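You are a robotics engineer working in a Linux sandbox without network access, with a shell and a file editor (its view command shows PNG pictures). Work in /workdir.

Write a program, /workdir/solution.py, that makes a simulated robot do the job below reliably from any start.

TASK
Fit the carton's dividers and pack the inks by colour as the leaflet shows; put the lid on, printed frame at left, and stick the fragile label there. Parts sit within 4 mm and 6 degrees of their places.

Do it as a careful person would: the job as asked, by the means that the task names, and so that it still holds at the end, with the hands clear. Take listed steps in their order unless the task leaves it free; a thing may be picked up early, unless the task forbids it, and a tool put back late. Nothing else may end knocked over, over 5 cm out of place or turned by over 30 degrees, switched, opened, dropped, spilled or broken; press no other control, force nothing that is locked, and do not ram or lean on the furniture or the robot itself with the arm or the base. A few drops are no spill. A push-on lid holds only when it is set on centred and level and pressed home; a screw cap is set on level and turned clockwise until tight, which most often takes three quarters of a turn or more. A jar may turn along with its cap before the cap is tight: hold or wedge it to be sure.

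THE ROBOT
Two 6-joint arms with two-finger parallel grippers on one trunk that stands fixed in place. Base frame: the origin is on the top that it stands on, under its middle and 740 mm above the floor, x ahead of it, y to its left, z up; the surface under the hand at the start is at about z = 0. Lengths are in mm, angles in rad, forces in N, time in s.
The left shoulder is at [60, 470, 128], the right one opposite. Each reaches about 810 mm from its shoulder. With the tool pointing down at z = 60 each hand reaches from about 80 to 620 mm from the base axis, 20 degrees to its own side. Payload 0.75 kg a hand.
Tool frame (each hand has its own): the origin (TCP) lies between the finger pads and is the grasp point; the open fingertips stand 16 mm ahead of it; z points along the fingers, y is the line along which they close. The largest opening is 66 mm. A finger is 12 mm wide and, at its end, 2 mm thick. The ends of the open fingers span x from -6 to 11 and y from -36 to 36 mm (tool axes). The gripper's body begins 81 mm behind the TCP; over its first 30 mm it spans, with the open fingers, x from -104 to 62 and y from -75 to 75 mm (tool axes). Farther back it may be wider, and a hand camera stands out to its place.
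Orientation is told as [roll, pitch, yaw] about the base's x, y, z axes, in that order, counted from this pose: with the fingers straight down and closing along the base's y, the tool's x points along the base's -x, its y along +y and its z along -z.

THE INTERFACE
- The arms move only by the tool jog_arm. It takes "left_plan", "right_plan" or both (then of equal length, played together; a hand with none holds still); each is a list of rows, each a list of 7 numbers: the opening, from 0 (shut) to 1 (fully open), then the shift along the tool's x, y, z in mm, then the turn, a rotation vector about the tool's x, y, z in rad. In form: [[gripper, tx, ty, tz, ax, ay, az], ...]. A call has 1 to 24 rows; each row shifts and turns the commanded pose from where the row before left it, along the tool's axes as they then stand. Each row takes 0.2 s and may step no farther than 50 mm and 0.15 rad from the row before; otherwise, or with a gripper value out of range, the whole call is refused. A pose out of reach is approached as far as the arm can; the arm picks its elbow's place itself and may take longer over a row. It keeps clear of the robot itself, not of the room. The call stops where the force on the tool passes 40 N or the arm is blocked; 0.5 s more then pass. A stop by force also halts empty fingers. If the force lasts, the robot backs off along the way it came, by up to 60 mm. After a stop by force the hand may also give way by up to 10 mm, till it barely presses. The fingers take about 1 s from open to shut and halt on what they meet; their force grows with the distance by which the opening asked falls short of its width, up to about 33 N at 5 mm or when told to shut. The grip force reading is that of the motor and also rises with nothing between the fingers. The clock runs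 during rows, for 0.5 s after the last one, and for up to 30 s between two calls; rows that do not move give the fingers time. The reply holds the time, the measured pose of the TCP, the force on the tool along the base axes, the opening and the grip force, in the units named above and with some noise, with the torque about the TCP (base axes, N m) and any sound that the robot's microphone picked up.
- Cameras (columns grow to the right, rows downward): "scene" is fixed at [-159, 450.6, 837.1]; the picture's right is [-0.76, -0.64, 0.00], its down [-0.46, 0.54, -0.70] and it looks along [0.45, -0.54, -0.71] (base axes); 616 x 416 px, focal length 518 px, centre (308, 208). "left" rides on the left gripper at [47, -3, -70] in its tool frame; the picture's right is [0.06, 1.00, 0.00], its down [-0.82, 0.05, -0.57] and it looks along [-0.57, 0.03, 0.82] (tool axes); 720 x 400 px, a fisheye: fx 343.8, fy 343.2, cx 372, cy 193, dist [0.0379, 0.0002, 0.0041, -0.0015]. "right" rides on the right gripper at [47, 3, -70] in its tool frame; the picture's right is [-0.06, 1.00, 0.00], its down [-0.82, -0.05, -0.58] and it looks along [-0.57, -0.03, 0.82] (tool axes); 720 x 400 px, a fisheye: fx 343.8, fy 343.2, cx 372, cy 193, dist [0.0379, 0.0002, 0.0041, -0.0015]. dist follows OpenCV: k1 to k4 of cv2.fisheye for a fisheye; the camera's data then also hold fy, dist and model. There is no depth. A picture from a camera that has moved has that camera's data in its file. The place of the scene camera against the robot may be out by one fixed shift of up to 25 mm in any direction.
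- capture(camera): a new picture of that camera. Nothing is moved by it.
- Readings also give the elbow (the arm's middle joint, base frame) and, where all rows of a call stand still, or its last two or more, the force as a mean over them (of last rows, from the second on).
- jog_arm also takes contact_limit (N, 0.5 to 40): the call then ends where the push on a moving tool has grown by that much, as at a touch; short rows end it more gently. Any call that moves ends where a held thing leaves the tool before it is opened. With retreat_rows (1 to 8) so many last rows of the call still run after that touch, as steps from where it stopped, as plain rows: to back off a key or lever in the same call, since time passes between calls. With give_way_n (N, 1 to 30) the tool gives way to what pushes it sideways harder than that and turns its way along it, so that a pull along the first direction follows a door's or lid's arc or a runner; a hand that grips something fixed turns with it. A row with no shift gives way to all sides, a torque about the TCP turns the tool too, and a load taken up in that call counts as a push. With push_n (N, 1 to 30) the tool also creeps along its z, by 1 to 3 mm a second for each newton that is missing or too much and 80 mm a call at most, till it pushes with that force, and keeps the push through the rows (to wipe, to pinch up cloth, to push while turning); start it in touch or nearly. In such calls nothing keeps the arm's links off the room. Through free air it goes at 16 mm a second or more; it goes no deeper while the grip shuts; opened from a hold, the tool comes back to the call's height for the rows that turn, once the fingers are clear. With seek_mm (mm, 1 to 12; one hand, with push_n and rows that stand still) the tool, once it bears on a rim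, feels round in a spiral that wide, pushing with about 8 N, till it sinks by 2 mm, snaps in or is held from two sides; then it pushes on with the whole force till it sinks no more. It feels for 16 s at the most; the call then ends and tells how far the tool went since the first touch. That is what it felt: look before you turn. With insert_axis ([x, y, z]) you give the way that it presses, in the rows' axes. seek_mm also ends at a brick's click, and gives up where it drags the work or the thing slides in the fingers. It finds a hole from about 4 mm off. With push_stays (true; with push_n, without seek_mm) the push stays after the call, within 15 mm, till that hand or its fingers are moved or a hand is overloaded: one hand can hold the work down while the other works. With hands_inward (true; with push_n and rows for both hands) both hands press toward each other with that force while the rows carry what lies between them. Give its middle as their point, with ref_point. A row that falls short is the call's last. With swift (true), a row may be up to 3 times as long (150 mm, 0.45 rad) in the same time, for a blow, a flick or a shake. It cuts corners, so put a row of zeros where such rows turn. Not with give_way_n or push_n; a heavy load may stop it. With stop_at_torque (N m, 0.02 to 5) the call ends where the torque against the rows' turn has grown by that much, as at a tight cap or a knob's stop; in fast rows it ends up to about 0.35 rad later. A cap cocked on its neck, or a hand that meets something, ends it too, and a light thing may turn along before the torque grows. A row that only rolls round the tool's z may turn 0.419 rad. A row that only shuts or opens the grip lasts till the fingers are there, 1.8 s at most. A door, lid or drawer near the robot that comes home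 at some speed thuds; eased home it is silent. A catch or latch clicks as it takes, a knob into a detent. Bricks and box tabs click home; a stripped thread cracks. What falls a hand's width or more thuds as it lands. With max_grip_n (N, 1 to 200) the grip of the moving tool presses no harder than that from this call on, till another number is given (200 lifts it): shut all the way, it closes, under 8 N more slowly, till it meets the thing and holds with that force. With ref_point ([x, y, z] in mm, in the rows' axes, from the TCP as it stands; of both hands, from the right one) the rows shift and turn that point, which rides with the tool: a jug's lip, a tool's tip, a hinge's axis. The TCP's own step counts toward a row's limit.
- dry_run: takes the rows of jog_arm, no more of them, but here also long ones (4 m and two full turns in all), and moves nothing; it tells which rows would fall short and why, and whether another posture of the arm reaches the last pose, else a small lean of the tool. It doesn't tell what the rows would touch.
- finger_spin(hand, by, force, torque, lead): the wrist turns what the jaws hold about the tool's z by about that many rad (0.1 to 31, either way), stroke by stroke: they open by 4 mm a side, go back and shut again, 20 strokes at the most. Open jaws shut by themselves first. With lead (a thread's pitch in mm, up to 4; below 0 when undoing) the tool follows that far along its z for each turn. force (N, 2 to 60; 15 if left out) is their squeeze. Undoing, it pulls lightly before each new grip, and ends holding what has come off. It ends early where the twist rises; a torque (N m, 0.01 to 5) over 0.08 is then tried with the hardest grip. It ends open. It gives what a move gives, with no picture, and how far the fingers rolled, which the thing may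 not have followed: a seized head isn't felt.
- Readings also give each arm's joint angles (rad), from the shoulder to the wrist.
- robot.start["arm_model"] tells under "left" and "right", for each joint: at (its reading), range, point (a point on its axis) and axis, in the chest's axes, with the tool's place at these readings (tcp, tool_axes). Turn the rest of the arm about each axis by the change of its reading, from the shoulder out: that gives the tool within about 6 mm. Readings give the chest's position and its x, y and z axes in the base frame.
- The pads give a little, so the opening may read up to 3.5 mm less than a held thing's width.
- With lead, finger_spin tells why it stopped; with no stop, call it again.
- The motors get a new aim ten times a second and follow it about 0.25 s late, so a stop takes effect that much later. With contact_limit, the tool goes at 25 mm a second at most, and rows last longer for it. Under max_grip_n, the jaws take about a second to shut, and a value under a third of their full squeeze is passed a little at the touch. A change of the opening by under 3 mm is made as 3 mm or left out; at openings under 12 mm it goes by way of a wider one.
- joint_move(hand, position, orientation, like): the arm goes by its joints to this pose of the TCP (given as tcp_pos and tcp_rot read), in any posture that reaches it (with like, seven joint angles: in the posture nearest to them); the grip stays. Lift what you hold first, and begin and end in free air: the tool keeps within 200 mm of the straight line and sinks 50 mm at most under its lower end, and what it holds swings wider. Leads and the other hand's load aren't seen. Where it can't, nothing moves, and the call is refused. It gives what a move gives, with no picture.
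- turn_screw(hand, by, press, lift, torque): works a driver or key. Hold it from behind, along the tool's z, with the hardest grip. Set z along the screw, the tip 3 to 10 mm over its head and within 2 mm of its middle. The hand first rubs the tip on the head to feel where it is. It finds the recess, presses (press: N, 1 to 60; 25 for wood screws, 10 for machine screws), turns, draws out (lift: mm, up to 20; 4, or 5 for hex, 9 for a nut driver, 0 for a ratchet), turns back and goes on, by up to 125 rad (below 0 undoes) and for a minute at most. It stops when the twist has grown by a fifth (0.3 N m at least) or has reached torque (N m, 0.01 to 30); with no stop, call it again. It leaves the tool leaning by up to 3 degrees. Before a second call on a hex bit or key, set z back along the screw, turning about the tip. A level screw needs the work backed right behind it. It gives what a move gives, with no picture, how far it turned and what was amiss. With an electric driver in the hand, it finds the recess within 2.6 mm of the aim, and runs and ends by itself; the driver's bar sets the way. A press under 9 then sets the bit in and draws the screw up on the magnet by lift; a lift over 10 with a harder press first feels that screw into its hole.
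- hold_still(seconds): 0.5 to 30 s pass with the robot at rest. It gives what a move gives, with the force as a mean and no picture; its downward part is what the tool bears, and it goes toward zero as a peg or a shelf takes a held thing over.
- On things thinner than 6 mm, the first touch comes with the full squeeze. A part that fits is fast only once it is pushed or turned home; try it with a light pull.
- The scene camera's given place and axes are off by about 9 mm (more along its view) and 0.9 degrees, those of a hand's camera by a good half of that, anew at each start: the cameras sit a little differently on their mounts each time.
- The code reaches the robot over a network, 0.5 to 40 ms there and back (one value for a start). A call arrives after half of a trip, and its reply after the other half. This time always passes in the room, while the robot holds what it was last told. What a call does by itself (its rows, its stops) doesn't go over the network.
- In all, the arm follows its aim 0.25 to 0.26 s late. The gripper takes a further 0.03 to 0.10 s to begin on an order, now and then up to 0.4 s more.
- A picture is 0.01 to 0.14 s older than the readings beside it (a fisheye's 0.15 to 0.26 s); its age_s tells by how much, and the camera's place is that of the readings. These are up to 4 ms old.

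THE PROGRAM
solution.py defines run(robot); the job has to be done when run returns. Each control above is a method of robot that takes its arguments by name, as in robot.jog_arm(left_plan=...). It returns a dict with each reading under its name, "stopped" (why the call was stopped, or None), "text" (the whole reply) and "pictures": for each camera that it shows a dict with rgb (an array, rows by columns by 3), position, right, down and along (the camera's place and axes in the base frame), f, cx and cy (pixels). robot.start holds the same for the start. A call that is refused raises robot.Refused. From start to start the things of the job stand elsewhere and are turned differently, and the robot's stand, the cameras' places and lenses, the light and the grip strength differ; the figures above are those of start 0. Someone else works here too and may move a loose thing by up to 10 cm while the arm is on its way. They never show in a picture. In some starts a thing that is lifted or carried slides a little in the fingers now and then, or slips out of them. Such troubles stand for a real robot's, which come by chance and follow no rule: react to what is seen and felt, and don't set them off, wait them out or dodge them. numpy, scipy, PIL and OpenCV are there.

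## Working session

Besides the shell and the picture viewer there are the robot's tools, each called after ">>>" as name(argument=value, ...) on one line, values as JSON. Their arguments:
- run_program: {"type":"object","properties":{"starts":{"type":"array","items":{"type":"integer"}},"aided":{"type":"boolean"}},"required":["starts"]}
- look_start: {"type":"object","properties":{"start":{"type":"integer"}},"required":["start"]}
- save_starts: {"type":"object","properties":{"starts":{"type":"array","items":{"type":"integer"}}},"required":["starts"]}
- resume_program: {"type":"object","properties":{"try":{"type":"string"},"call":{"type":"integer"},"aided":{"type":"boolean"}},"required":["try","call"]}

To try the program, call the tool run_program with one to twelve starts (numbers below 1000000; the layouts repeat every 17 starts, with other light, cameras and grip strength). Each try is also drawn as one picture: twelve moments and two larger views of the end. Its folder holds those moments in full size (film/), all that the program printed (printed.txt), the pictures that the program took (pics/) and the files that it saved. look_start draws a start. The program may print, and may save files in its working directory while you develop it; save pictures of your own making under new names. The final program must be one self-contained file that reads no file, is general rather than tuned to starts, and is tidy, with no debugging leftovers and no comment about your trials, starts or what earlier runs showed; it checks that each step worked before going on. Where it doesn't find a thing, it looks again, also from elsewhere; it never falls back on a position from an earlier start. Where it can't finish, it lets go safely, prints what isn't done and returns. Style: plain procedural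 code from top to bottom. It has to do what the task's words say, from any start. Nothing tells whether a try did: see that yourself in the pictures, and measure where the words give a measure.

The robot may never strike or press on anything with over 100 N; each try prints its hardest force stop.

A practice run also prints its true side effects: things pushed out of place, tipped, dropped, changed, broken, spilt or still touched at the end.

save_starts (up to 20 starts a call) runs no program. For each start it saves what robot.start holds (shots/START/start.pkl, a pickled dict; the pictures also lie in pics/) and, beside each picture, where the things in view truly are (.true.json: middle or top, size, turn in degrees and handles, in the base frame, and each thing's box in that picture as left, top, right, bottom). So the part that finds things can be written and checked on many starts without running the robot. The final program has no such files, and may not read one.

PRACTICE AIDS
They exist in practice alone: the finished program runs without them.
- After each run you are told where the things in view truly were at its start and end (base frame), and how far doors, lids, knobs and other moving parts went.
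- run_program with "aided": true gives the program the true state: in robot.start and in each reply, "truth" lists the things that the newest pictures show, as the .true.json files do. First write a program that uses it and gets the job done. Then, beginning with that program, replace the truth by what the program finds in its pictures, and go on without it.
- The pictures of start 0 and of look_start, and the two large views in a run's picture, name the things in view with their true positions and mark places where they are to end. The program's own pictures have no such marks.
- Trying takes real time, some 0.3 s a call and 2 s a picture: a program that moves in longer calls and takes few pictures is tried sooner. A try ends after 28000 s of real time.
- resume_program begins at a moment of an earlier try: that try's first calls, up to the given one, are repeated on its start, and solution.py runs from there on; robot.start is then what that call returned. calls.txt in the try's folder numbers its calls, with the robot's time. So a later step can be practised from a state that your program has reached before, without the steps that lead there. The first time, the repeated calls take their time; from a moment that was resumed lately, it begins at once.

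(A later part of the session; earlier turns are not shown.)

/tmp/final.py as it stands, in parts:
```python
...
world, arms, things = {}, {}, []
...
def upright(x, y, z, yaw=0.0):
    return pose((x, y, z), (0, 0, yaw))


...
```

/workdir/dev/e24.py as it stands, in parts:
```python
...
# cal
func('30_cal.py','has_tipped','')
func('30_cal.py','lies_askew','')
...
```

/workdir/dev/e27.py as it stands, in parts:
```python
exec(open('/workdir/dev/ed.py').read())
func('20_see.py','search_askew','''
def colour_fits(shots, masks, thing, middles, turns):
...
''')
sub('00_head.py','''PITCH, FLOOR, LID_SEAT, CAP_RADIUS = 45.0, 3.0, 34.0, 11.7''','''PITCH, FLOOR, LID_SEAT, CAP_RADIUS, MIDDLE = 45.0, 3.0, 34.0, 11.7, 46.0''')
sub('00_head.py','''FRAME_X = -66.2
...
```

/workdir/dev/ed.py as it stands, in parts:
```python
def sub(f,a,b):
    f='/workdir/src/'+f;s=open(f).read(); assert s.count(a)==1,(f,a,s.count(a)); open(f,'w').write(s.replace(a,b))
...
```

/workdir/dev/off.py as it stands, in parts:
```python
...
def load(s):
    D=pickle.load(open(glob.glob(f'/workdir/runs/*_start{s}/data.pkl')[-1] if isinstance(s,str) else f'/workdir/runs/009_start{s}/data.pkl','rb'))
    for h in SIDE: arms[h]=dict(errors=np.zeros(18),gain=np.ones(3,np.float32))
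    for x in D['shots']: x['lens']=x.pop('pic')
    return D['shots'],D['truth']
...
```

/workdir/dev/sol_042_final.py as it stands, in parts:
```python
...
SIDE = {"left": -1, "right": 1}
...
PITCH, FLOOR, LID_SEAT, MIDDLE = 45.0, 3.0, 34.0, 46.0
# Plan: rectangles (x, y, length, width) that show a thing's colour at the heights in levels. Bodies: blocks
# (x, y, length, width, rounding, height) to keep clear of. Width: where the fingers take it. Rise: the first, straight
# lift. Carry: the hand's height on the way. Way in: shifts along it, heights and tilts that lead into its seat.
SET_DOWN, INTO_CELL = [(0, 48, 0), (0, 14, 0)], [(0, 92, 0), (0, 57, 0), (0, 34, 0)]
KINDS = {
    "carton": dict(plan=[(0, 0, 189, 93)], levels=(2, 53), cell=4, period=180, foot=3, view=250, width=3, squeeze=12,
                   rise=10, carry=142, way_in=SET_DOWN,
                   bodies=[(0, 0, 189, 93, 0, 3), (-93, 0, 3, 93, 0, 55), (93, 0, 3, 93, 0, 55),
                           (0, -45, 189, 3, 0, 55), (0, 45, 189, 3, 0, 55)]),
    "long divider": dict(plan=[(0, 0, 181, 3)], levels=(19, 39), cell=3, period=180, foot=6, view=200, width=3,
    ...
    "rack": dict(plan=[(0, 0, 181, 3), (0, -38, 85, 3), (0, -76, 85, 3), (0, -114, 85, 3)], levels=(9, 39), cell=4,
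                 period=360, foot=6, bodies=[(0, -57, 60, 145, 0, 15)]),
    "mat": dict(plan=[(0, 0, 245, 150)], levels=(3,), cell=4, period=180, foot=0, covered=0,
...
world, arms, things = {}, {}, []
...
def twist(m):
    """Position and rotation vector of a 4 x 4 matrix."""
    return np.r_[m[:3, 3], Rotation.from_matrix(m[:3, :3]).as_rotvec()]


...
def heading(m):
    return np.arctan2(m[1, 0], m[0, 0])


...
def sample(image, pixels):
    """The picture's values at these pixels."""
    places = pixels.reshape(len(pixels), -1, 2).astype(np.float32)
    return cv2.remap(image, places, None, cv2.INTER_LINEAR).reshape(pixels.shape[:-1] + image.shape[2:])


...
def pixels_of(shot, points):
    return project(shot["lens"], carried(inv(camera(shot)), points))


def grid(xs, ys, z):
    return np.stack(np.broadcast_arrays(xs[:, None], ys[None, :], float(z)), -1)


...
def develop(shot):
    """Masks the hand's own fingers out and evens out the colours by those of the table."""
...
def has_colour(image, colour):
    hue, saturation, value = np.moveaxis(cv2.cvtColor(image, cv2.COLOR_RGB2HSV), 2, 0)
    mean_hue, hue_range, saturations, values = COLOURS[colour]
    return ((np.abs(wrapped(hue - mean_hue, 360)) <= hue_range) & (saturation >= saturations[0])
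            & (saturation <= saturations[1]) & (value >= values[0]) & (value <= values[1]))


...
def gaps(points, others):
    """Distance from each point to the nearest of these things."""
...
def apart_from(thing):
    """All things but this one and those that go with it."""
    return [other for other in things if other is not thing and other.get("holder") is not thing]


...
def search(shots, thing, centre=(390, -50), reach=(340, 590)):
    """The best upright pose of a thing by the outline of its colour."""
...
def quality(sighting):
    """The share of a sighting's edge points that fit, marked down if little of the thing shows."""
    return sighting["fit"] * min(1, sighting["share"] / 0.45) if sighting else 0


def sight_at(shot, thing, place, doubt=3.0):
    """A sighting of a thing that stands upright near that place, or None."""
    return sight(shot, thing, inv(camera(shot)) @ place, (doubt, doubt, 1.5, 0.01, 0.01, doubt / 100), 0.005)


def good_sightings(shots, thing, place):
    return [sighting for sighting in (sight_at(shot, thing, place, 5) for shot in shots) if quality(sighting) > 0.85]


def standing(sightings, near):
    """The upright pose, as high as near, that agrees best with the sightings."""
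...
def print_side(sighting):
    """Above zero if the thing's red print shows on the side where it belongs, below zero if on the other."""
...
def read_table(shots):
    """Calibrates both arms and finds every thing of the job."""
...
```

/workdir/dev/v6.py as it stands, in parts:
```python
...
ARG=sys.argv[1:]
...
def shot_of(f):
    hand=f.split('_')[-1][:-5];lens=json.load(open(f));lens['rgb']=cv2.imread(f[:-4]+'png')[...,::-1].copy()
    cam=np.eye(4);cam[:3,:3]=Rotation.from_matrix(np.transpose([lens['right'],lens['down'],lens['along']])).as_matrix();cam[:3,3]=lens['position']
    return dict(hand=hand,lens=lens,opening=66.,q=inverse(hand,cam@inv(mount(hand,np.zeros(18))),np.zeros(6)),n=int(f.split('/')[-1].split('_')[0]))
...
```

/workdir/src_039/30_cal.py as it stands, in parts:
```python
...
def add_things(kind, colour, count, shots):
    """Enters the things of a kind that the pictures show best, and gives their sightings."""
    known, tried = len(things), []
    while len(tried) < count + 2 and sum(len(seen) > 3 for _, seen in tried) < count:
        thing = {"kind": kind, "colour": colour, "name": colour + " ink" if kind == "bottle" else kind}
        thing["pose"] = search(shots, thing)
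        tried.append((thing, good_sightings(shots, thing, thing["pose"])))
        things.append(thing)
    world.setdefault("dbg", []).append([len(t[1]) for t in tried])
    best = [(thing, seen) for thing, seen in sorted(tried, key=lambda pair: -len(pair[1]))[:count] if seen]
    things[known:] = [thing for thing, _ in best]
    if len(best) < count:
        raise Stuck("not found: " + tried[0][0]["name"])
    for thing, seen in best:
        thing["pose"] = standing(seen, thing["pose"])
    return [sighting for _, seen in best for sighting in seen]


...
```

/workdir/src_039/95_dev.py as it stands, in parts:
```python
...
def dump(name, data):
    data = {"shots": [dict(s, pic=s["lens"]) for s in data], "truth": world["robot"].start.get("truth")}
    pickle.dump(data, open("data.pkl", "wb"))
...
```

View /tmp/m.png

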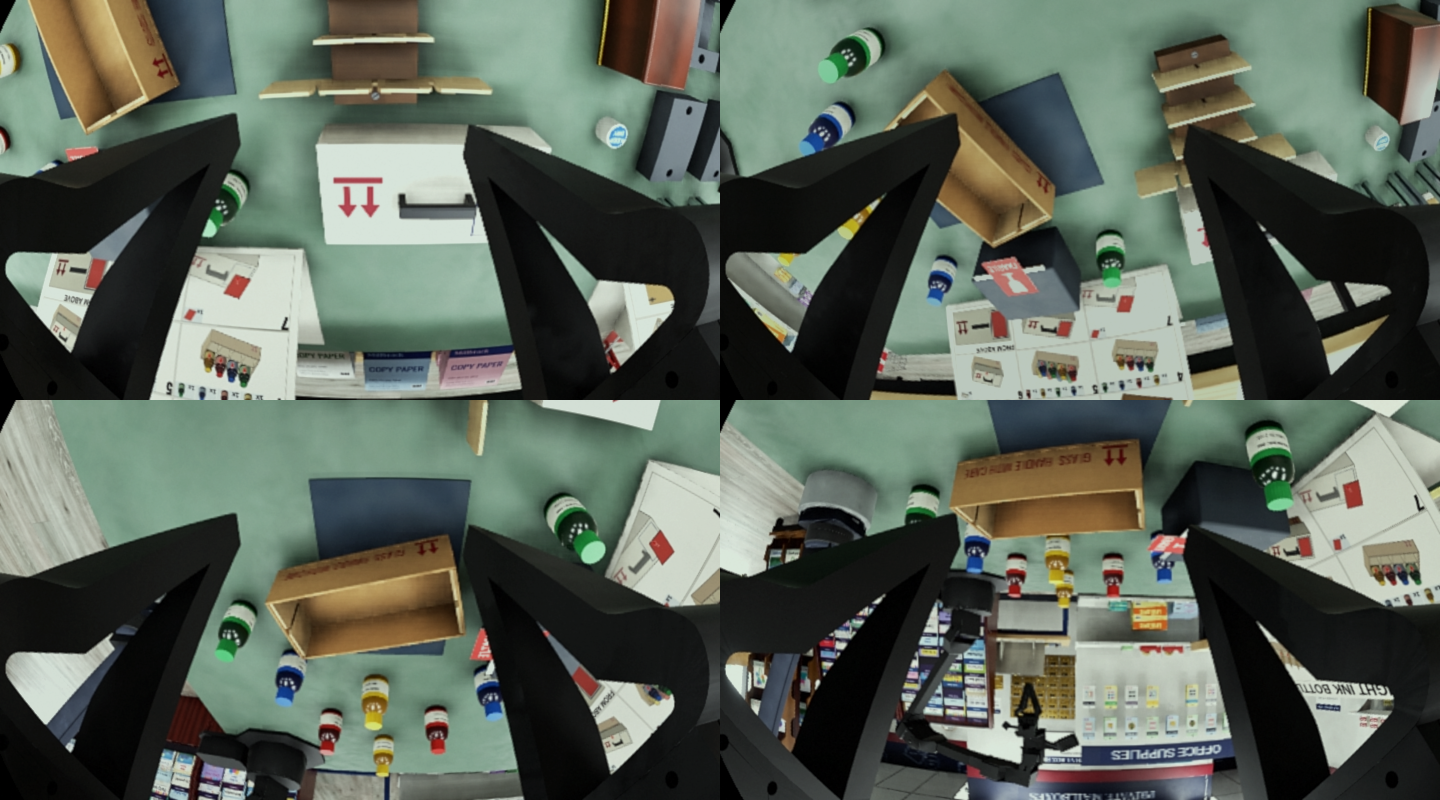

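```bash
cd /workdir; cat dev/off.py; cat > dev/w24.py <<'E'
"""Survey replay from a run's pics; caches calibrated shots. w24.py run_start..."""
import sys
src=open('/workdir/dev/v6.py').read().split('for s in ARG[1:]:')[0]
exec(src)
import os
def survey_of(name):
    run='/workdir/runs/'+name
    F=sorted((f for f in glob.glob(run+'/pics/*.json') if '/000_' not in f and 'true' not in f and 'scene' not in f),key=lambda f:int(f.split('/')[-1].split('_')[0]))
    for h in SIDE: arms[h]=dict(errors=np.zeros(18),gain=np.float32(1))
    return [shot_of(f) for f in F[:20]]
def rack_votes(shots,thing):
    kind = KINDS[thing["kind"]]
    cell, foot = kind["cell"], kind["foot"]
    xs, ys = (np.arange(c - r, c + r, cell) for c, r in zip((390,-50),(340,590)))
    votes, count = 0, 0
    for shot in shots:
        mask = has_colour(shot["image"], thing["colour"]).astype(np.float32)
        levels = [pixels_of(shot, grid(xs, ys, foot + z)) for z in kind["levels"]]
        seen = np.min([sample(shot["free"], level) for level in levels], 0)
        votes += seen * (2 * np.min([sample(mask, level) for level in levels], 0) - 1)
        count += seen
    untaken = gaps(grid(xs, ys, foot + kind["levels"][0]), apart_from(thing)) > 5
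    return xs,ys,np.where(untaken, votes / np.maximum(count, min(len(shots), 3)), kind.get("covered", -1)).astype(np.float32)
if __name__=='__main__':
    S=survey_of(ARG[0])
    try: read_table(S)
    except Stuck as e: print(e)
    things[2:]=[]
    xs,ys,V=rack_votes(S,dict(kind='rack',colour='card'))
    A=cv2.resize(((V[::-1,::-1]+1)*127).astype(np.uint8),None,fx=4,fy=4,interpolation=0)
    A=cv2.cvtColor(A,cv2.COLOR_GRAY2BGR)
    ims=[]
    for k in (1,2):
        im=S[k]['image'].clip(0,255).astype(np.uint8).copy();m=has_colour(S[k]['image'],'card');im[m]=im[m]//2+np.uint8([127,0,127]);ims.append(im[...,::-1])
    B=np.hstack(ims);A=np.pad(A,((0,0),(0,B.shape[1]-A.shape[1]),(0,0)))
    cv2.imwrite('/tmp/m.png',np.vstack([A,B]))
E
python3 dev/w24.py 042_start106
```

```text
import pickle,sys,time,glob
exec(''.join(open(f).read() for f in sorted(glob.glob('/workdir/src/[0-3]*.py'))))
np.set_printoptions(precision=2,suppress=True,linewidth=220)
def load(s):
    D=pickle.load(open(glob.glob(f'/workdir/runs/*_start{s}/data.pkl')[-1] if isinstance(s,str) else f'/workdir/runs/009_start{s}/data.pkl','rb'))
    for h in SIDE: arms[h]=dict(errors=np.zeros(18),gain=np.ones(3,np.float32))
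    for x in D['shots']: x['lens']=x.pop('pic')
    return D['shots'],D['truth']
def draw(shot,sightings,scale=2):
    im=cv2.resize(shot['image'].clip(0,255).astype(np.uint8),None,fx=scale,fy=scale,interpolation=cv2.INTER_CUBIC)
    for g in sightings:
        e,p,n,_=edge_pixels(shot,g['thing'],g['seen_as'])
        if len(e)<2: continue
        o,f=edge_offsets(shot,e,p,n,2)
        for u,k in zip(p,f&(abs(o)<1)): cv2.circle(im,tuple(((u+.5)*scale-.5).round().astype(int).tolist()),1,(255,0,255) if k else (0,255,255),-1)
    return im[::-1,::-1]
def show(ims,cols,scale=1,name='a'):
    ims=[cv2.resize(i,None,fx=scale,fy=scale,interpolation=cv2.INTER_AREA) for i in ims]
    while len(ims)%cols: ims.append(ims[0]*0)
    cv2.imwrite(f'/workdir/view/{name}.png',np.vstack([np.hstack(ims[k:k+cols]) for k in range(0,len(ims),cols)])[...,::-1])
not found: rack
```

View /tmp/m.png

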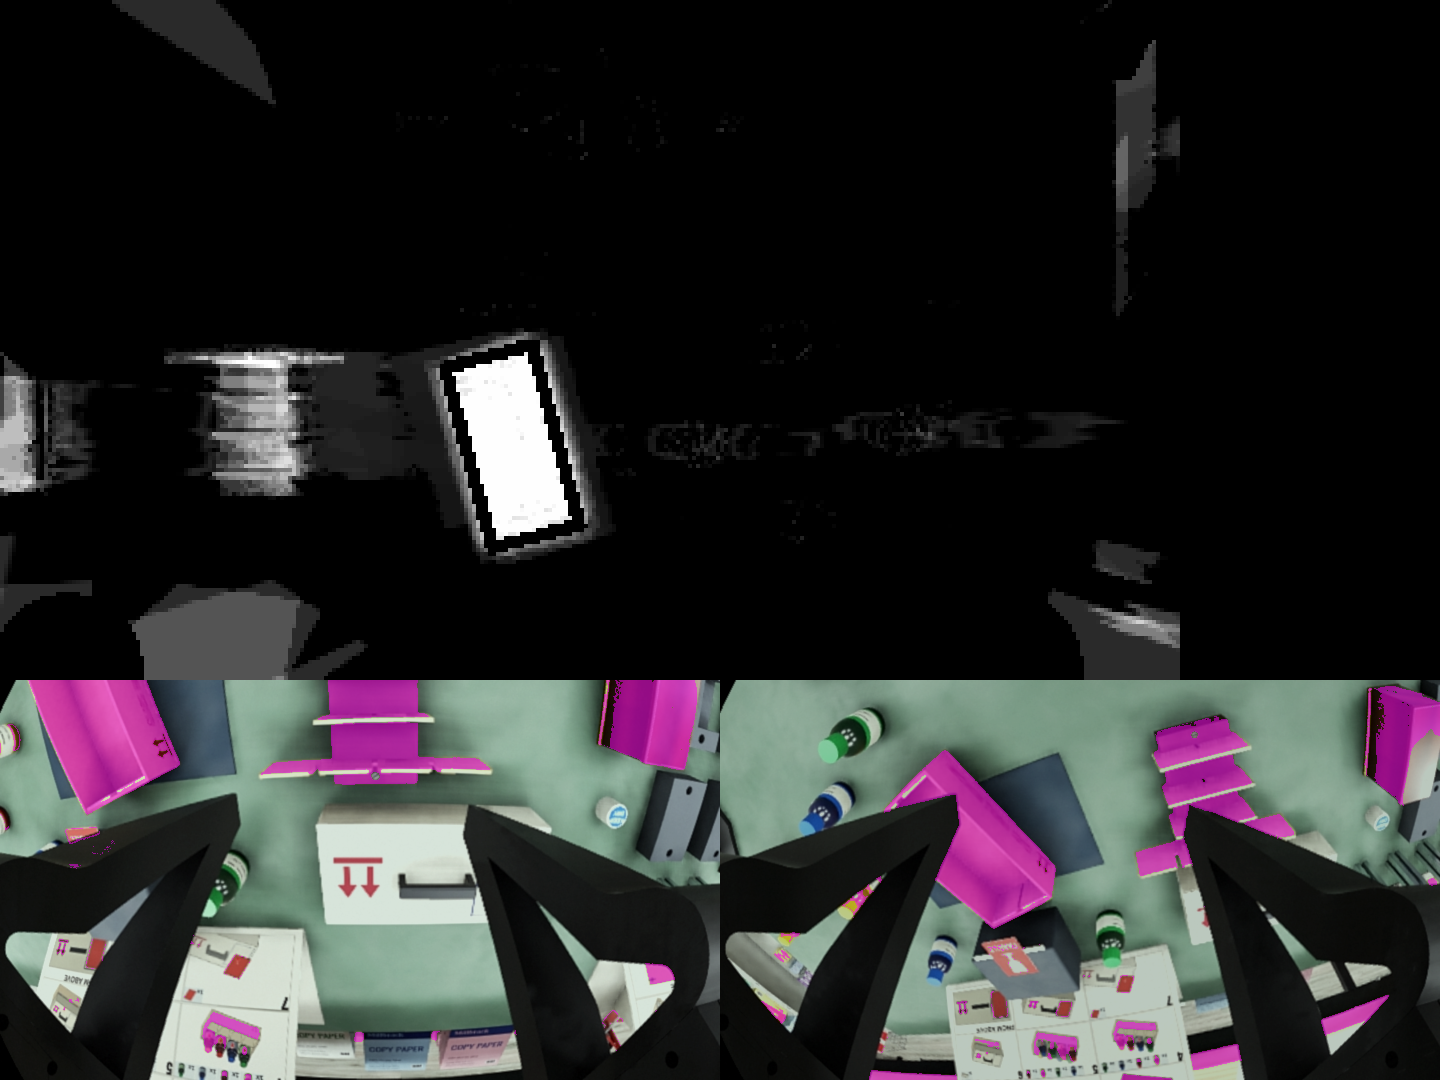

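```bash
cd /workdir && grep -h " survey \[" runs/0[234]*/log.txt | sed 's/.*survey //' | python3 -c "
import sys,ast,collections
L=[ast.literal_eval(l) for l in sys.stdin]
print(len(L))
for i,n in enumerate(['carton','rack','label','lid','red','green','blue','yellow']):
    c=1 if i<4 else 2
    print(n,'extra tries',[l[i] for l in L if len(l)==8 and len(l[i])>c],'min sightings',sorted(min(sorted(l[i])[-c:]) for l in L if len(l)==8)[:12])
print([l for l in L if len(l)!=8])
"
cat > dev/w25.py <<'E'
"""Calibrate each survey and cache errors + carton; w25.py name..."""
import sys
NAMES_=sys.argv[1:]
__name__='x';exec(open('/workdir/dev/w24.py').read())
os.makedirs('/workdir/view/cal',exist_ok=True)
real_add=add_things
class Done(Exception):pass
def add_things(kind,*a):
    if kind=='rack': raise Done
    return real_add(kind,*a)
for n in NAMES_:
    f='/workdir/view/cal/%s.pkl'%n
    if os.path.exists(f): continue
    S=survey_of(n)
    try: read_table(S)
    except Done: pickle.dump((arms,things),open(f,'wb'))
    except Stuck as e: print(n,e)
E
time python3 dev/w25.py 042_start106; ls runs/036_start70/pics | head -5; ls runs/031_start35/pics | wc -l
```

```text
000_left.json
000_left.png
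000_right.json
000_right.png
000_scene.json
142Traceback (most recent call last):
  File "<string>", line 3, in <module>
    L=[ast.literal_eval(l) for l in sys.stdin]
       ~~~~~~~~~~~~~~~~^^^
    return _convert(node_or_string)
    left = _convert_signed_num(node.left)
    return _convert_num(node)
    _raise_malformed_node(node)
    ~~~~~~~~~~~~~~~~~~~~~^^^^^^
    raise ValueError(msg + f': {node!r}')
ValueError: malformed node or string on line 1: <ast.BinOp object at 0x7f320d88f050>

real	0m5.792s
user	0m5.897s
sys	0m0.113s
```

```bash
cd /workdir && grep -h " survey \[" runs/0[234]*/log.txt | sed 's/.*survey //' | python3 -c "
import sys,ast,collections
L=[]
for l in sys.stdin:
    try: L.append(ast.literal_eval(l))
    except Exception: pass
print(len(L))
for i,n in enumerate(['carton','rack','label','lid','red','green','blue','yellow']):
    c=1 if i<4 else 2
    print(n,'extra tries',[l[i] for l in L if len(l)==8 and len(l[i])>c],'min sightings',sorted(min(sorted(l[i])[-c:]) for l in L if len(l)==8)[:12])
print([l for l in L if len(l)!=8])
"
export OMP_NUM_THREADS=1 OPENBLAS_NUM_THREADS=1
A=$(cd runs; ls -d 031_* 032_* 036_* | tr '\n' ' '); B=$(cd runs; ls -d 038_* 039_* 042_* | tr '\n' ' ')
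(timeout 550 python3 dev/w25.py $A & timeout 550 python3 dev/w25.py $B; wait); ls view/cal | wc -l
```

```text
36
carton extra tries [] min sightings [11, 12, 12, 12, 12, 12, 12, 12, 12, 12, 12, 13]
rack extra tries [[0, 7], [0, 7], [0, 12], [0, 8], [0, 6], [0, 7], [0, 9], [0, 10], [0, 7], [0, 6], [0, 7], [0, 8], [0, 8], [0, 6], [0, 8], [0, 12], [0, 7], [0, 8], [0, 11]] min sightings [5, 6, 6, 6, 6, 7, 7, 7, 7, 7, 7, 7]
label extra tries [] min sightings [8, 8, 9, 9, 10, 10, 10, 10, 10, 10, 10, 11]
lid extra tries [[2, 0, 0], [3, 0, 0], [3, 0, 0], [2, 0, 0], [3, 0, 0], [3, 0, 0], [2, 0, 0], [3, 0, 0], [3, 0, 0], [3, 0, 0], [3, 0, 0], [2, 0, 0], [0, 4], [3, 0, 0]] min sightings [2, 2, 2, 2, 3, 3, 3, 3, 3, 3, 3, 3]
red extra tries [[10, 0, 9], [12, 0, 8], [7, 3, 0, 0], [8, 0, 6], [8, 3, 0, 0], [10, 3, 0, 0], [0, 9, 11], [9, 0, 5], [7, 3, 0, 0], [10, 0, 9], [7, 3, 0, 0]] min sightings [3, 3, 3, 3, 3, 4, 5, 5, 5, 6, 6, 6]
green extra tries [[7, 3, 0, 0]] min sightings [3, 4, 4, 5, 5, 5, 5, 5, 5, 5, 5, 6]
blue extra tries [] min sightings [4, 4, 5, 5, 5, 5, 5, 5, 5, 6, 6, 6]
yellow extra tries [] min sightings [5, 6, 6, 6, 6, 6, 6, 6, 6, 7, 7, 7]
[]
72
```

```bash
cd /workdir && cat > /tmp/e3.py <<'E'
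exec(open('/workdir/dev/ed.py').read())
sub('20_see.py','''    untaken = gaps(grid(xs, ys, foot + kind["levels"][0]), apart_from(thing)) > 5
''','''    untaken = gaps(grid(xs, ys, foot + kind["levels"][0]), apart_from(thing)) > kind.get("margin", 5)
''')
sub('00_head.py','''                 period=360, foot=6, bodies=[(0, -57, 60, 145, 0, 15)]),''','''                 period=360, foot=6, margin=15, bodies=[(0, -57, 60, 145, 0, 15)]),''')
sub('00_head.py','''# Plan: rectangles (x, y, length, width) that show a thing's colour at the heights in levels. Bodies: blocks
# (x, y, length, width, rounding, height) to keep clear of. Width: where the fingers take it. Rise: the first, straight
# lift. Carry: the hand's height on the way. Way in: shifts along it, heights and tilts that lead into its seat.
''','''# Plan: rectangles (x, y, length, width) that show a thing's colour at the heights in levels. Margin: how far from other
# things it is looked for. Bodies: blocks (x, y, length, width, rounding, height) to keep clear of. Width: where the
# fingers take it. Rise: the first, straight lift. Carry: the hand's height on the way. Way in: shifts along it, heights
# and tilts that lead into its seat.
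''')
E
python3 /tmp/e3.py; python3 dev/final.py | tail -2
cat > dev/w26.py <<'E'
"""Rest of the survey on cached calibrations: w26.py name..."""
import sys
NAMES_=sys.argv[1:]
__name__='x';exec(open('/workdir/dev/w24.py').read())
for n in NAMES_:
    S=survey_of(n);a,t=pickle.load(open('/workdir/view/cal/%s.pkl'%n,'rb'));arms.update(a);things[:]=t
    for s in S: develop(s)
    out=[]
    for k in range(2):
        r=dict(kind='rack',colour='card');r['pose']=search(S,r);g=good_sightings(S,r,r['pose']);things.append(r)
        if g:
            P=standing(g,r['pose']);out.append((len(g),(twist(inv(P)@r['pose'])*(1,1,1,57,57,57))[[0,1,5]].round(0).tolist()));break
        out.append((0,r['pose'][:2,3].tolist(),round(np.degrees(heading(r['pose'])))))
    print(n,out,flush=True)
E
export OMP_NUM_THREADS=1 OPENBLAS_NUM_THREADS=1
A=$(cd runs; ls -d 031_* 032_* 036_* | tr '\n' ' '); B=$(cd runs; ls -d 038_* 039_* 042_* | tr '\n' ' ')
(timeout 550 python3 dev/w26.py $A > /tmp/a.txt & timeout 550 python3 dev/w26.py $B > /tmp/b.txt; wait); paste /tmp/a.txt /tmp/b.txt
```

```text
unused top: set()
1632 lines; longer than 120: 0 max 120
031_start22 [(9, [3.0, 0.0, 0.0])]	038_start80 [(7, [4.0, -3.0, 0.0])]
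031_start30 [(12, [4.0, -1.0, 0.0])]	038_start81 [(10, [3.0, 2.0, 0.0])]
031_start33 [(9, [3.0, -2.0, 0.0])]	038_start82 [(7, [3.0, -1.0, -0.0])]
031_start35 [(6, [-1.0, -3.0, 0.0])]	038_start83 [(7, [2.0, -2.0, -0.0])]
031_start36 [(11, [3.0, 1.0, 1.0])]	038_start84 [(10, [2.0, -1.0, 0.0])]
031_start37 [(9, [4.0, -2.0, -0.0])]	038_start85 [(8, [-0.0, -2.0, 1.0])]
031_start38 [(7, [3.0, 1.0, -0.0])]	038_start86 [(6, [0.0, -3.0, 0.0])]
031_start39 [(9, [4.0, -2.0, 0.0])]	038_start87 [(10, [3.0, -2.0, 1.0])]
031_start40 [(6, [3.0, 0.0, 0.0])]	038_start88 [(8, [2.0, -2.0, -0.0])]
031_start42 [(6, [2.0, 2.0, -0.0])]	038_start89 [(9, [1.0, 1.0, -0.0])]
031_start47 [(12, [3.0, -1.0, 0.0])]	038_start90 [(11, [9.0, -3.0, 0.0])]
031_start50 [(11, [2.0, -2.0, 0.0])]	038_start91 [(7, [3.0, 1.0, 0.0])]
032_start41 [(8, [3.0, 1.0, -1.0])]	039_start100 [(8, [-1.0, -1.0, -0.0])]
032_start43 [(7, [2.0, -0.0, 1.0])]	039_start101 [(10, [3.0, -1.0, 0.0])]
032_start44 [(6, [4.0, -1.0, 1.0])]	039_start102 [(7, [-0.0, 1.0, 1.0])]
032_start45 [(11, [-1.0, 1.0, 0.0])]	039_start103 [(6, [-1.0, 2.0, 0.0])]
032_start46 [(7, [-0.0, 1.0, 0.0])]	039_start92 [(8, [3.0, 1.0, -0.0])]
032_start48 [(8, [3.0, -2.0, 0.0])]	039_start93 [(7, [3.0, 0.0, -0.0])]
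032_start49 [(8, [2.0, -2.0, -0.0])]	039_start94 [(6, [3.0, -1.0, 1.0])]
032_start52 [(9, [-0.0, -3.0, 0.0])]	039_start95 [(8, [3.0, -1.0, 1.0])]
032_start56 [(9, [4.0, 0.0, 0.0])]	039_start96 [(9, [3.0, -2.0, 0.0])]
032_start59 [(8, [3.0, 1.0, -0.0])]	039_start97 [(7, [1.0, 1.0, 0.0])]
032_start64 [(12, [3.0, -1.0, 0.0])]	039_start98 [(12, [2.0, 1.0, 0.0])]
032_start67 [(9, [-1.0, 2.0, -0.0])]	039_start99 [(7, [2.0, -1.0, -0.0])]
036_start68 [(7, [0.0, -1.0, 0.0])]	042_start104 [(12, [1.0, 0.0, 1.0])]
036_start69 [(7, [4.0, -3.0, 0.0])]	042_start105 [(11, [4.0, -2.0, -0.0])]
036_start70 [(11, [3.0, 1.0, 1.0])]	042_start106 [(0, [254.0, 280.0], 90), (0, [286.0, 480.0], 170)]
036_start71 [(9, [5.0, -2.0, -1.0])]	042_start107 [(10, [5.0, 1.0, 0.0])]
036_start72 [(8, [2.0, 0.0, -0.0])]	042_start108 [(7, [0.0, 0.0, 0.0])]
036_start73 [(10, [5.0, 1.0, 0.0])]	042_start109 [(7, [4.0, 0.0, -1.0])]
036_start74 [(6, [0.0, -0.0, 0.0])]	042_start110 [(7, [2.0, 1.0, -0.0])]
036_start75 [(7, [0.0, -1.0, -0.0])]	042_start111 [(7, [-1.0, -0.0, 1.0])]
036_start76 [(6, [2.0, 1.0, -0.0])]	042_start112 [(7, [3.0, -2.0, 1.0])]
036_start77 [(8, [-1.0, -0.0, 1.0])]	042_start113 [(11, [-1.0, 1.0, 0.0])]
036_start78 [(7, [3.0, -0.0, 1.0])]	042_start114 [(8, [1.0, 0.0, 0.0])]
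036_start79 [(11, [-0.0, 1.0, 0.0])]	042_start115 [(11, [3.0, -2.0, 0.0])]
```

```bash
cd /workdir && cat > /tmp/e4.py <<'E'
exec(open('/workdir/dev/ed.py').read())
sub('30_cal.py','''    """Enters the things of a kind that the pictures show best, and gives their sightings."""
    known, tried = len(things), []
''','''    """Enters the things of a kind that the pictures show best, and gives their sightings. By its colour the rack
    looks much the same both ways round, so its edges decide."""
    known, tried = len(things), []
    turns = [np.eye(4)] + [upright(0, KINDS["rack"]["plan"][-1][1], 0, np.pi)] * (kind == "rack")
''')
sub('30_cal.py','''        thing["pose"] = search(shots, thing)
        tried.append((thing, good_sightings(shots, thing, thing["pose"])))
''','''        places = search(shots, thing) @ turns
        sightings = [good_sightings(shots, thing, place) for place in places]
        thing["pose"], seen = max(zip(places, sightings), key=lambda pair: len(pair[1]))
        tried.append((thing, seen))
''')
E
python3 /tmp/e4.py; python3 dev/final.py | tail -2; sed -n '/^def add_things/,/^def take_pictures/p' solution.py
cat > dev/w27.py <<'E'
"""Whole survey replayed: w27.py name..."""
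import sys
NAMES_=sys.argv[1:]
__name__='x';exec(open('/workdir/dev/w24.py').read())
real=good_sightings
def good_sightings(shots,thing,place):
    g=real(shots,thing,place);N.setdefault(thing['name'],[]).append(len(g));return g
for n in NAMES_:
    N={};S=survey_of(n)
    try: read_table(S);r='ok rack %s %d'%(world['rack']['pose'][:2,3].round(),np.degrees(heading(world['rack']['pose'])).round())
    except Stuck as e: r='STUCK '+str(e)
    print(n,r,list(N.values()),flush=True)
E
export OMP_NUM_THREADS=1 OPENBLAS_NUM_THREADS=1
A=$(cd runs; ls -d 042_* 036_* | tr '\n' ' '); B=$(cd runs; ls -d 038_* 039_* | tr '\n' ' ')
(timeout 900 python3 dev/w27.py $A > /tmp/a.txt & timeout 900 python3 dev/w27.py $B > /tmp/b.txt; wait); cat /tmp/a.txt /tmp/b.txt
```

```text
unused top: set()
1636 lines; longer than 120: 0 max 120
def add_things(kind, colour, count, shots):
    """Enters the things of a kind that the pictures show best, and gives their sightings. By its colour the rack
    looks much the same both ways round, so its edges decide."""
    known, tried = len(things), []
    turns = [np.eye(4)] + [upright(0, KINDS["rack"]["plan"][-1][1], 0, np.pi)] * (kind == "rack")
    while len(tried) < count + 2 and sum(len(seen) > 3 for _, seen in tried) < count:
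        thing = {"kind": kind, "colour": colour, "name": colour + " ink" if kind == "bottle" else kind}
        places = search(shots, thing) @ turns
        sightings = [good_sightings(shots, thing, place) for place in places]
        thing["pose"], seen = max(zip(places, sightings), key=lambda pair: len(pair[1]))
        tried.append((thing, seen))
        things.append(thing)
    best = [(thing, seen) for thing, seen in sorted(tried, key=lambda pair: -len(pair[1]))[:count] if seen]
    things[known:] = [thing for thing, _ in best]
    if len(best) < count:
        raise Stuck("not found: " + tried[0][0]["name"])
    for thing, seen in best:
        thing["pose"] = standing(seen, thing["pose"])
    return [sighting for _, seen in best for sighting in seen]


def take_pictures(shift):
036_start68 ok rack [376. 232.] -91 [[14], [6, 0], [13], [3, 0, 0], [10, 9], [8, 6], [9, 10], [8, 5]]
036_start69 ok rack [368. 232.] -90 [[13], [7, 0], [9], [2, 0, 0], [8, 11], [7, 8], [11, 11], [9, 6]]
036_start70 ok rack [377. 131.] -91 [[12], [11, 0], [8], [4], [9, 4], [10, 10], [9, 5], [9, 8]]
036_start71 ok rack [368. 189.] -90 [[12], [9, 0], [11], [3, 0, 0], [8, 3, 0, 0], [13, 6], [11, 9], [10, 11]]
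036_start72 ok rack [369. 283.] -90 [[13], [8, 0], [10], [3, 0, 0], [10, 8], [7, 5], [9, 8], [6, 7]]
036_start73 ok rack [373. 137.] -90 [[14], [10, 1], [12], [8], [10, 3, 0, 0], [8, 8], [9, 5], [12, 7]]
036_start74 ok rack [366. 284.] -90 [[11], [6, 0], [10], [5], [10, 7], [7, 6], [11, 10], [10, 9]]
036_start75 ok rack [313. 292.] -89 [[14], [7, 0], [12], [2, 0, 0], [8, 10], [6, 10], [8, 11], [10, 10]]
036_start76 ok rack [369. 286.] -90 [[14], [6, 1], [12], [3, 0, 0], [10, 5], [11, 10], [10, 10], [11, 6]]
036_start77 ok rack [377. 283.] -91 [[14], [8, 0], [13], [3, 0, 0], [10, 11], [12, 7], [10, 9], [11, 7]]
036_start78 ok rack [374. 282.] -91 [[15], [7, 0], [13], [4], [8, 13], [9, 9], [11, 12], [11, 10]]
036_start79 ok rack [375. 235.] -90 [[12], [11, 1], [11], [6], [0, 9, 11], [10, 8], [8, 8], [6, 8]]
042_start104 ok rack [376. 130.] -91 [[13], [12, 0], [10], [3, 0, 0], [10, 5], [8, 9], [11, 5], [8, 8]]
042_start105 ok rack [368. 188.] -90 [[14], [11, 1], [11], [8], [7, 0, 3, 0], [5, 12], [11, 8], [9, 11]]
042_start106 ok rack [368. 283.] -90 [[11], [0, 8], [10], [3, 0, 0], [10, 8], [7, 6], [10, 10], [7, 8]]
042_start107 ok rack [373. 137.] -90 [[14], [10, 1], [12], [7], [10, 3, 0, 0], [7, 9], [9, 5], [7, 11]]
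042_start108 ok rack [366. 284.] -90 [[12], [7, 1], [13], [5], [11, 7], [7, 7], [11, 11], [10, 9]]
042_start109 ok rack [313. 291.] -89 [[14], [7, 1], [12], [3, 0, 0], [9, 10], [10, 4], [8, 11], [10, 10]]
042_start110 ok rack [368. 286.] -90 [[14], [6, 0], [13], [4], [11, 5], [11, 8], [9, 10], [6, 11]]
042_start111 ok rack [377. 282.] -90 [[14], [7, 1], [13], [4], [10, 10], [11, 8], [10, 9], [9, 8]]
042_start112 ok rack [375. 282.] -91 [[15], [7, 1], [13], [4], [9, 12], [9, 10], [10, 11], [11, 10]]
042_start113 ok rack [375. 235.] -90 [[13], [11, 1], [12], [6], [0, 9, 11], [11, 8], [7, 8], [7, 8]]
042_start114 ok rack [369. 285.] -90 [[13], [8, 0], [11], [3, 0, 0], [10, 8], [10, 8], [7, 8], [9, 9]]
042_start115 ok rack [376. 134.] -90 [[12], [11, 0], [12], [4], [8, 10], [4, 3, 3, 0], [8, 5], [11, 10]]
038_start80 ok rack [368. 285.] -90 [[13], [7, 0], [8], [3, 0, 0], [9, 6], [8, 8], [7, 8], [8, 8]]
038_start81 ok rack [376. 135.] -90 [[12], [10, 0], [12], [9], [8, 11], [5, 4], [8, 4], [10, 11]]
038_start82 ok rack [371. 287.] -90 [[13], [8, 0], [15], [4], [10, 12], [10, 6], [7, 6], [10, 9]]
038_start83 ok rack [367. 286.] -90 [[15], [7, 0], [13], [3, 0, 0], [8, 8], [8, 5], [11, 9], [9, 12]]
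038_start84 ok rack [322. 234.] -90 [[12], [10, 0], [13], [5], [9, 0, 5], [9, 12], [6, 11], [10, 8]]
038_start85 ok rack [376. 231.] -91 [[14], [8, 1], [14], [2, 0, 0], [10, 9], [8, 6], [9, 9], [7, 6]]
038_start86 ok rack [369. 232.] -90 [[13], [6, 0], [10], [0, 4], [11, 8], [7, 7], [10, 10], [10, 7]]
038_start87 ok rack [375. 130.] -91 [[13], [10, 0], [9], [5], [10, 6], [11, 10], [9, 4], [7, 8]]
038_start88 ok rack [368. 189.] -90 [[13], [8, 1], [11], [7], [7, 3, 0, 0], [5, 11], [10, 8], [9, 9]]
038_start89 ok rack [369. 282.] -90 [[13], [9, 0], [11], [3, 0, 0], [10, 0, 9], [7, 6], [9, 7], [7, 7]]
038_start90 ok rack [373. 137.] -90 [[15], [11, 0], [12], [7], [10, 6], [11, 9], [10, 5], [7, 10]]
038_start91 ok rack [366. 283.] -90 [[12], [7, 0], [15], [3, 0, 0], [11, 8], [7, 6], [10, 10], [10, 10]]
039_start100 ok rack [367. 287.] -90 [[16], [8, 0], [13], [3, 0, 0], [9, 8], [9, 5], [11, 12], [8, 11]]
039_start101 ok rack [322. 234.] -90 [[11], [10, 0], [12], [3, 0, 0], [9, 5], [8, 11], [6, 10], [10, 8]]
039_start102 ok rack [376. 232.] -91 [[14], [7, 0], [14], [5], [10, 11], [8, 6], [10, 11], [7, 5]]
039_start103 ok rack [368. 231.] -90 [[12], [6, 0], [10], [2, 0, 0], [10, 8], [7, 8], [9, 10], [10, 8]]
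039_start92 ok rack [312. 291.] -89 [[13], [8, 1], [12], [4], [9, 10], [6, 10], [8, 10], [11, 10]]
039_start93 ok rack [369. 287.] -90 [[15], [7, 0], [15], [4], [11, 5], [9, 11], [10, 11], [8, 10]]
039_start94 ok rack [378. 283.] -90 [[13], [6, 1], [10], [3, 0, 0], [8, 9], [7, 10], [8, 10], [8, 8]]
039_start95 ok rack [374. 282.] -91 [[15], [8, 1], [11], [4], [10, 12], [9, 8], [10, 9], [11, 9]]
039_start96 ok rack [375. 235.] -90 [[12], [9, 0], [11], [7], [0, 9, 9], [9, 10], [8, 8], [7, 5]]
039_start97 ok rack [368. 285.] -90 [[13], [7, 0], [9], [1, 0, 0], [11, 7], [10, 8], [7, 9], [9, 10]]
039_start98 ok rack [376. 134.] -90 [[13], [12, 0], [12], [8], [9, 12], [7, 3, 3, 0], [10, 5], [10, 10]]
039_start99 ok rack [370. 286.] -90 [[12], [7, 0], [13], [5], [9, 11], [10, 7], [6, 5], [8, 10]]
```

```bash
cd /workdir && cat > dev/w28.py <<'E'
"""Lid sightings and print votes: w28.py name..."""
import sys
NAMES_=sys.argv[1:]
__name__='x';exec(open('/workdir/dev/w24.py').read())
for n in NAMES_:
    S=survey_of(n);a,t=pickle.load(open('/workdir/view/cal/%s.pkl'%n,'rb'));arms.update(a);things[:]=t
    for s in S: develop(s)
    for k,c in(('rack','card'),('label','red'),('lid','white')): add_things(k,c,1,S)
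    L=things[-1]
    G=[sight_at(s,L,L['pose'],5) for s in S];G=sorted((g for g in G if quality(g)>.6),key=lambda g:-quality(g))
    W=dict(L,pose=L['pose']@upright(0,40,0));bad=max(quality(sight_at(s,W,W['pose'],5)) for s in S)
    print(n,'sum85 %.1f'%sum(print_side(g) for g in G if quality(g)>.85),'sum75 %.1f'%sum(print_side(g) for g in G if quality(g)>.75),'off-place best %.2f'%bad,' '.join('%.2f:%.0f'%(quality(g),print_side(g)) for g in G),flush=True)
E
export OMP_NUM_THREADS=1 OPENBLAS_NUM_THREADS=1
A=$(cd runs; ls -d 042_* 036_* | tr '\n' ' '); B=$(cd runs; ls -d 038_* 039_* | tr '\n' ' ')
(timeout 560 python3 dev/w28.py $A > /tmp/a.txt & timeout 560 python3 dev/w28.py $B > /tmp/b.txt; wait); cat /tmp/a.txt /tmp/b.txt | cut -c1-150
```

```text
036_start68 sum85 -4.0 sum75 -6.0 off-place best 0.82 0.93:-2 0.92:-2 0.89:0 0.84:-1 0.80:-1 0.61:0
036_start69 sum85 3.0 sum75 6.0 off-place best 0.77 0.98:1 0.90:2 0.84:1 0.78:2 0.69:1 0.61:1
036_start70 sum85 -8.0 sum75 -12.0 off-place best 0.60 0.92:-2 0.91:-2 0.88:-2 0.87:-2 0.84:-1 0.84:-2 0.78:-1 0.72:-1 0.65:-1
036_start71 sum85 -4.0 sum75 -12.0 off-place best 0.85 0.93:-2 0.87:-1 0.86:-1 0.84:-2 0.84:-2 0.83:-2 0.82:-1 0.80:-1 0.65:-1 0.65:-1
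036_start72 sum85 -5.0 sum75 -7.0 off-place best 0.46 0.93:-1 0.89:-2 0.86:-2 0.81:-2
036_start73 sum85 10.0 sum75 13.0 off-place best 0.88 1.00:0 0.99:1 0.96:1 0.94:0 0.92:2 0.90:2 0.89:2 0.88:2 0.84:1 0.84:2 0.61:1 0.60:1
036_start74 sum85 -9.0 sum75 -9.0 off-place best 0.61 0.95:-2 0.92:-1 0.91:-2 0.88:-2 0.87:-2 0.72:-1 0.71:-1 0.67:-1
036_start75 sum85 3.0 sum75 5.5 off-place best 0.78 0.92:1 0.89:2 0.82:2 0.78:1
036_start76 sum85 -6.0 sum75 -8.0 off-place best 0.48 0.96:-2 0.92:-2 0.89:-2 0.83:-2 0.69:-1 0.68:-1 0.60:-2
036_start77 sum85 -4.0 sum75 -6.0 off-place best 0.93 1.00:-1 0.93:-2 0.90:-1 0.82:-1 0.79:-1
036_start78 sum85 -6.9 sum75 -6.9 off-place best 0.93 0.96:-1 0.94:-2 0.93:-2 0.86:-2 0.72:-1
036_start79 sum85 7.0 sum75 9.5 off-place best 0.56 0.98:1 0.95:1 0.92:1 0.92:1 0.91:2 0.87:1 0.80:1 0.78:1
042_start104 sum85 -5.0 sum75 -11.0 off-place best 0.74 0.94:-2 0.91:-1 0.90:-2 0.82:-2 0.81:-1 0.81:-2 0.75:-1 0.72:-1
042_start105 sum85 -10.0 sum75 -11.0 off-place best 0.97 0.99:-1 0.97:-1 0.95:-2 0.95:-1 0.92:-1 0.88:-2 0.86:-1 0.86:-1 0.81:-1 0.67:0 0.61:-1
042_start106 sum85 -5.0 sum75 -7.0 off-place best 0.76 0.98:-1 0.90:-2 0.86:-2 0.80:-2
042_start107 sum85 8.6 sum75 10.6 off-place best 0.84 0.98:0 0.91:1 0.91:2 0.88:2 0.87:0 0.86:2 0.86:2 0.83:1 0.83:1 0.81:0 0.69:1
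042_start108 sum85 -9.0 sum75 -11.0 off-place best 0.83 0.93:-2 0.91:-2 0.90:-2 0.89:-1 0.89:-2 0.76:-2 0.73:-1 0.69:-1
042_start109 sum85 6.0 sum75 6.3 off-place best 0.81 0.97:2 0.92:2 0.90:2 0.79:0 0.64:1
042_start110 sum85 -7.0 sum75 -8.0 off-place best 0.95 0.97:-2 0.95:-1 0.89:-2 0.86:-2 0.80:-1 0.64:-1 0.61:-2
042_start111 sum85 -5.5 sum75 -5.5 off-place best 0.90 0.93:-1 0.92:-1 0.92:-1 0.92:-2
042_start112 sum85 -7.0 sum75 -7.0 off-place best 0.95 0.99:-1 0.97:-2 0.94:-2 0.88:-2 0.64:-0
042_start113 sum85 7.0 sum75 8.0 off-place best 0.51 0.97:1 0.96:1 0.94:1 0.90:1 0.89:2 0.89:1 0.78:1 0.72:0
042_start114 sum85 4.0 sum75 6.0 off-place best 0.92 0.96:1 0.93:2 0.92:1 0.76:2 0.67:0
042_start115 sum85 -7.0 sum75 -13.0 off-place best 0.80 0.93:-2 0.92:-1 0.91:-2 0.91:-2 0.84:-2 0.84:0 0.81:-1 0.79:-2 0.78:-1 0.75:-0
038_start80 sum85 4.0 sum75 5.8 off-place best 0.91 0.94:2 0.94:1 0.90:1 0.76:2
038_start81 sum85 -12.7 sum75 -12.7 off-place best 0.79 0.95:-1 0.94:-2 0.93:-1 0.93:0 0.92:-2 0.91:-2 0.91:-1 0.90:-2 0.88:-2 0.74:-1
038_start82 sum85 -7.0 sum75 -7.0 off-place best 0.87 0.92:-1 0.90:-2 0.89:-2 0.88:-2 0.82:0 0.62:-1
038_start83 sum85 -5.0 sum75 -6.4 off-place best 0.78 0.99:-1 0.89:-2 0.86:-2 0.80:-1 0.66:0
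038_start84 sum85 7.0 sum75 7.0 off-place best 0.87 0.94:2 0.94:0 0.92:1 0.91:2 0.88:2 0.65:2 0.62:0 0.62:0
038_start85 sum85 -4.0 sum75 -5.0 off-place best 0.83 0.93:-2 0.92:-2 0.81:-1 0.74:0 0.62:0
038_start86 sum85 6.0 sum75 6.0 off-place best 0.90 0.99:2 0.94:1 0.90:1 0.90:2 0.73:2 0.62:1
038_start87 sum85 -9.0 sum75 -12.0 off-place best 0.92 0.93:-2 0.92:-2 0.92:-2 0.90:-1 0.89:-1 0.87:-1 0.83:-1 0.81:-2 0.74:-1
038_start88 sum85 -7.9 sum75 -8.9 off-place best 0.99 1.00:-1 0.99:-1 0.98:-1 0.95:-1 0.91:-1 0.90:-2 0.89:-1 0.79:-1 0.66:1
038_start89 sum85 -4.6 sum75 -6.6 off-place best 0.46 0.97:-1 0.89:-2 0.87:-2 0.82:-2 0.73:-2 0.63:-1
038_start90 sum85 9.1 sum75 11.1 off-place best 0.95 0.98:0 0.96:1 0.93:2 0.93:1 0.92:2 0.87:1 0.87:2 0.82:1 0.82:1 0.80:0 0.70:1 0.66:1
038_start91 sum85 -4.0 sum75 -9.0 off-place best 0.43 0.93:-2 0.88:-1 0.88:-1 0.85:-2 0.84:-2 0.80:-1 0.75:-1 0.65:-2
039_start100 sum85 -5.0 sum75 -5.9 off-place best 0.56 1.00:-1 0.92:-2 0.87:-2 0.84:-1 0.63:-0 0.62:-1
039_start101 sum85 4.0 sum75 6.6 off-place best 0.76 0.95:2 0.94:1 0.92:1 0.80:1 0.77:0 0.76:2 0.61:1
039_start102 sum85 -5.0 sum75 -6.0 off-place best 0.92 0.93:0 0.93:-2 0.92:-2 0.90:-1 0.89:0 0.85:-1
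039_start103 sum85 2.0 sum75 5.7 off-place best 0.75 0.94:1 0.93:1 0.83:2 0.76:2 0.68:1
039_start92 sum85 6.7 sum75 6.7 off-place best 0.88 0.97:2 0.93:2 0.92:2 0.88:1 0.63:1
039_start93 sum85 -7.0 sum75 -7.0 off-place best 0.85 0.95:-2 0.90:-2 0.89:-2 0.89:-1 0.68:-2 0.66:-1 0.64:-1
039_start94 sum85 -4.0 sum75 -5.4 off-place best 0.87 0.94:-1 0.92:-2 0.87:-1 0.83:-1
039_start95 sum85 -6.3 sum75 -6.3 off-place best 0.55 0.95:-1 0.93:-1 0.93:-2 0.89:-2 0.68:0
039_start96 sum85 8.0 sum75 8.0 off-place best 0.40 0.97:1 0.94:1 0.92:1 0.91:1 0.87:1 0.85:1 0.85:2 0.69:2 0.66:1
039_start97 sum85 1.0 sum75 6.0 off-place best 0.88 0.89:1 0.83:2 0.82:1 0.81:2 0.61:0
039_start98 sum85 -12.0 sum75 -15.0 off-place best 0.92 0.93:-1 0.91:-1 0.91:-2 0.90:-2 0.90:-2 0.89:-1 0.89:-1 0.87:-2 0.80:-2 0.80:0 0.76:-1 0.74:-1
039_start99 sum85 -6.0 sum75 -6.0 off-place best 0.80 0.92:-1 0.89:-1 0.89:-2 0.88:0 0.87:-2 0.61:-1
```

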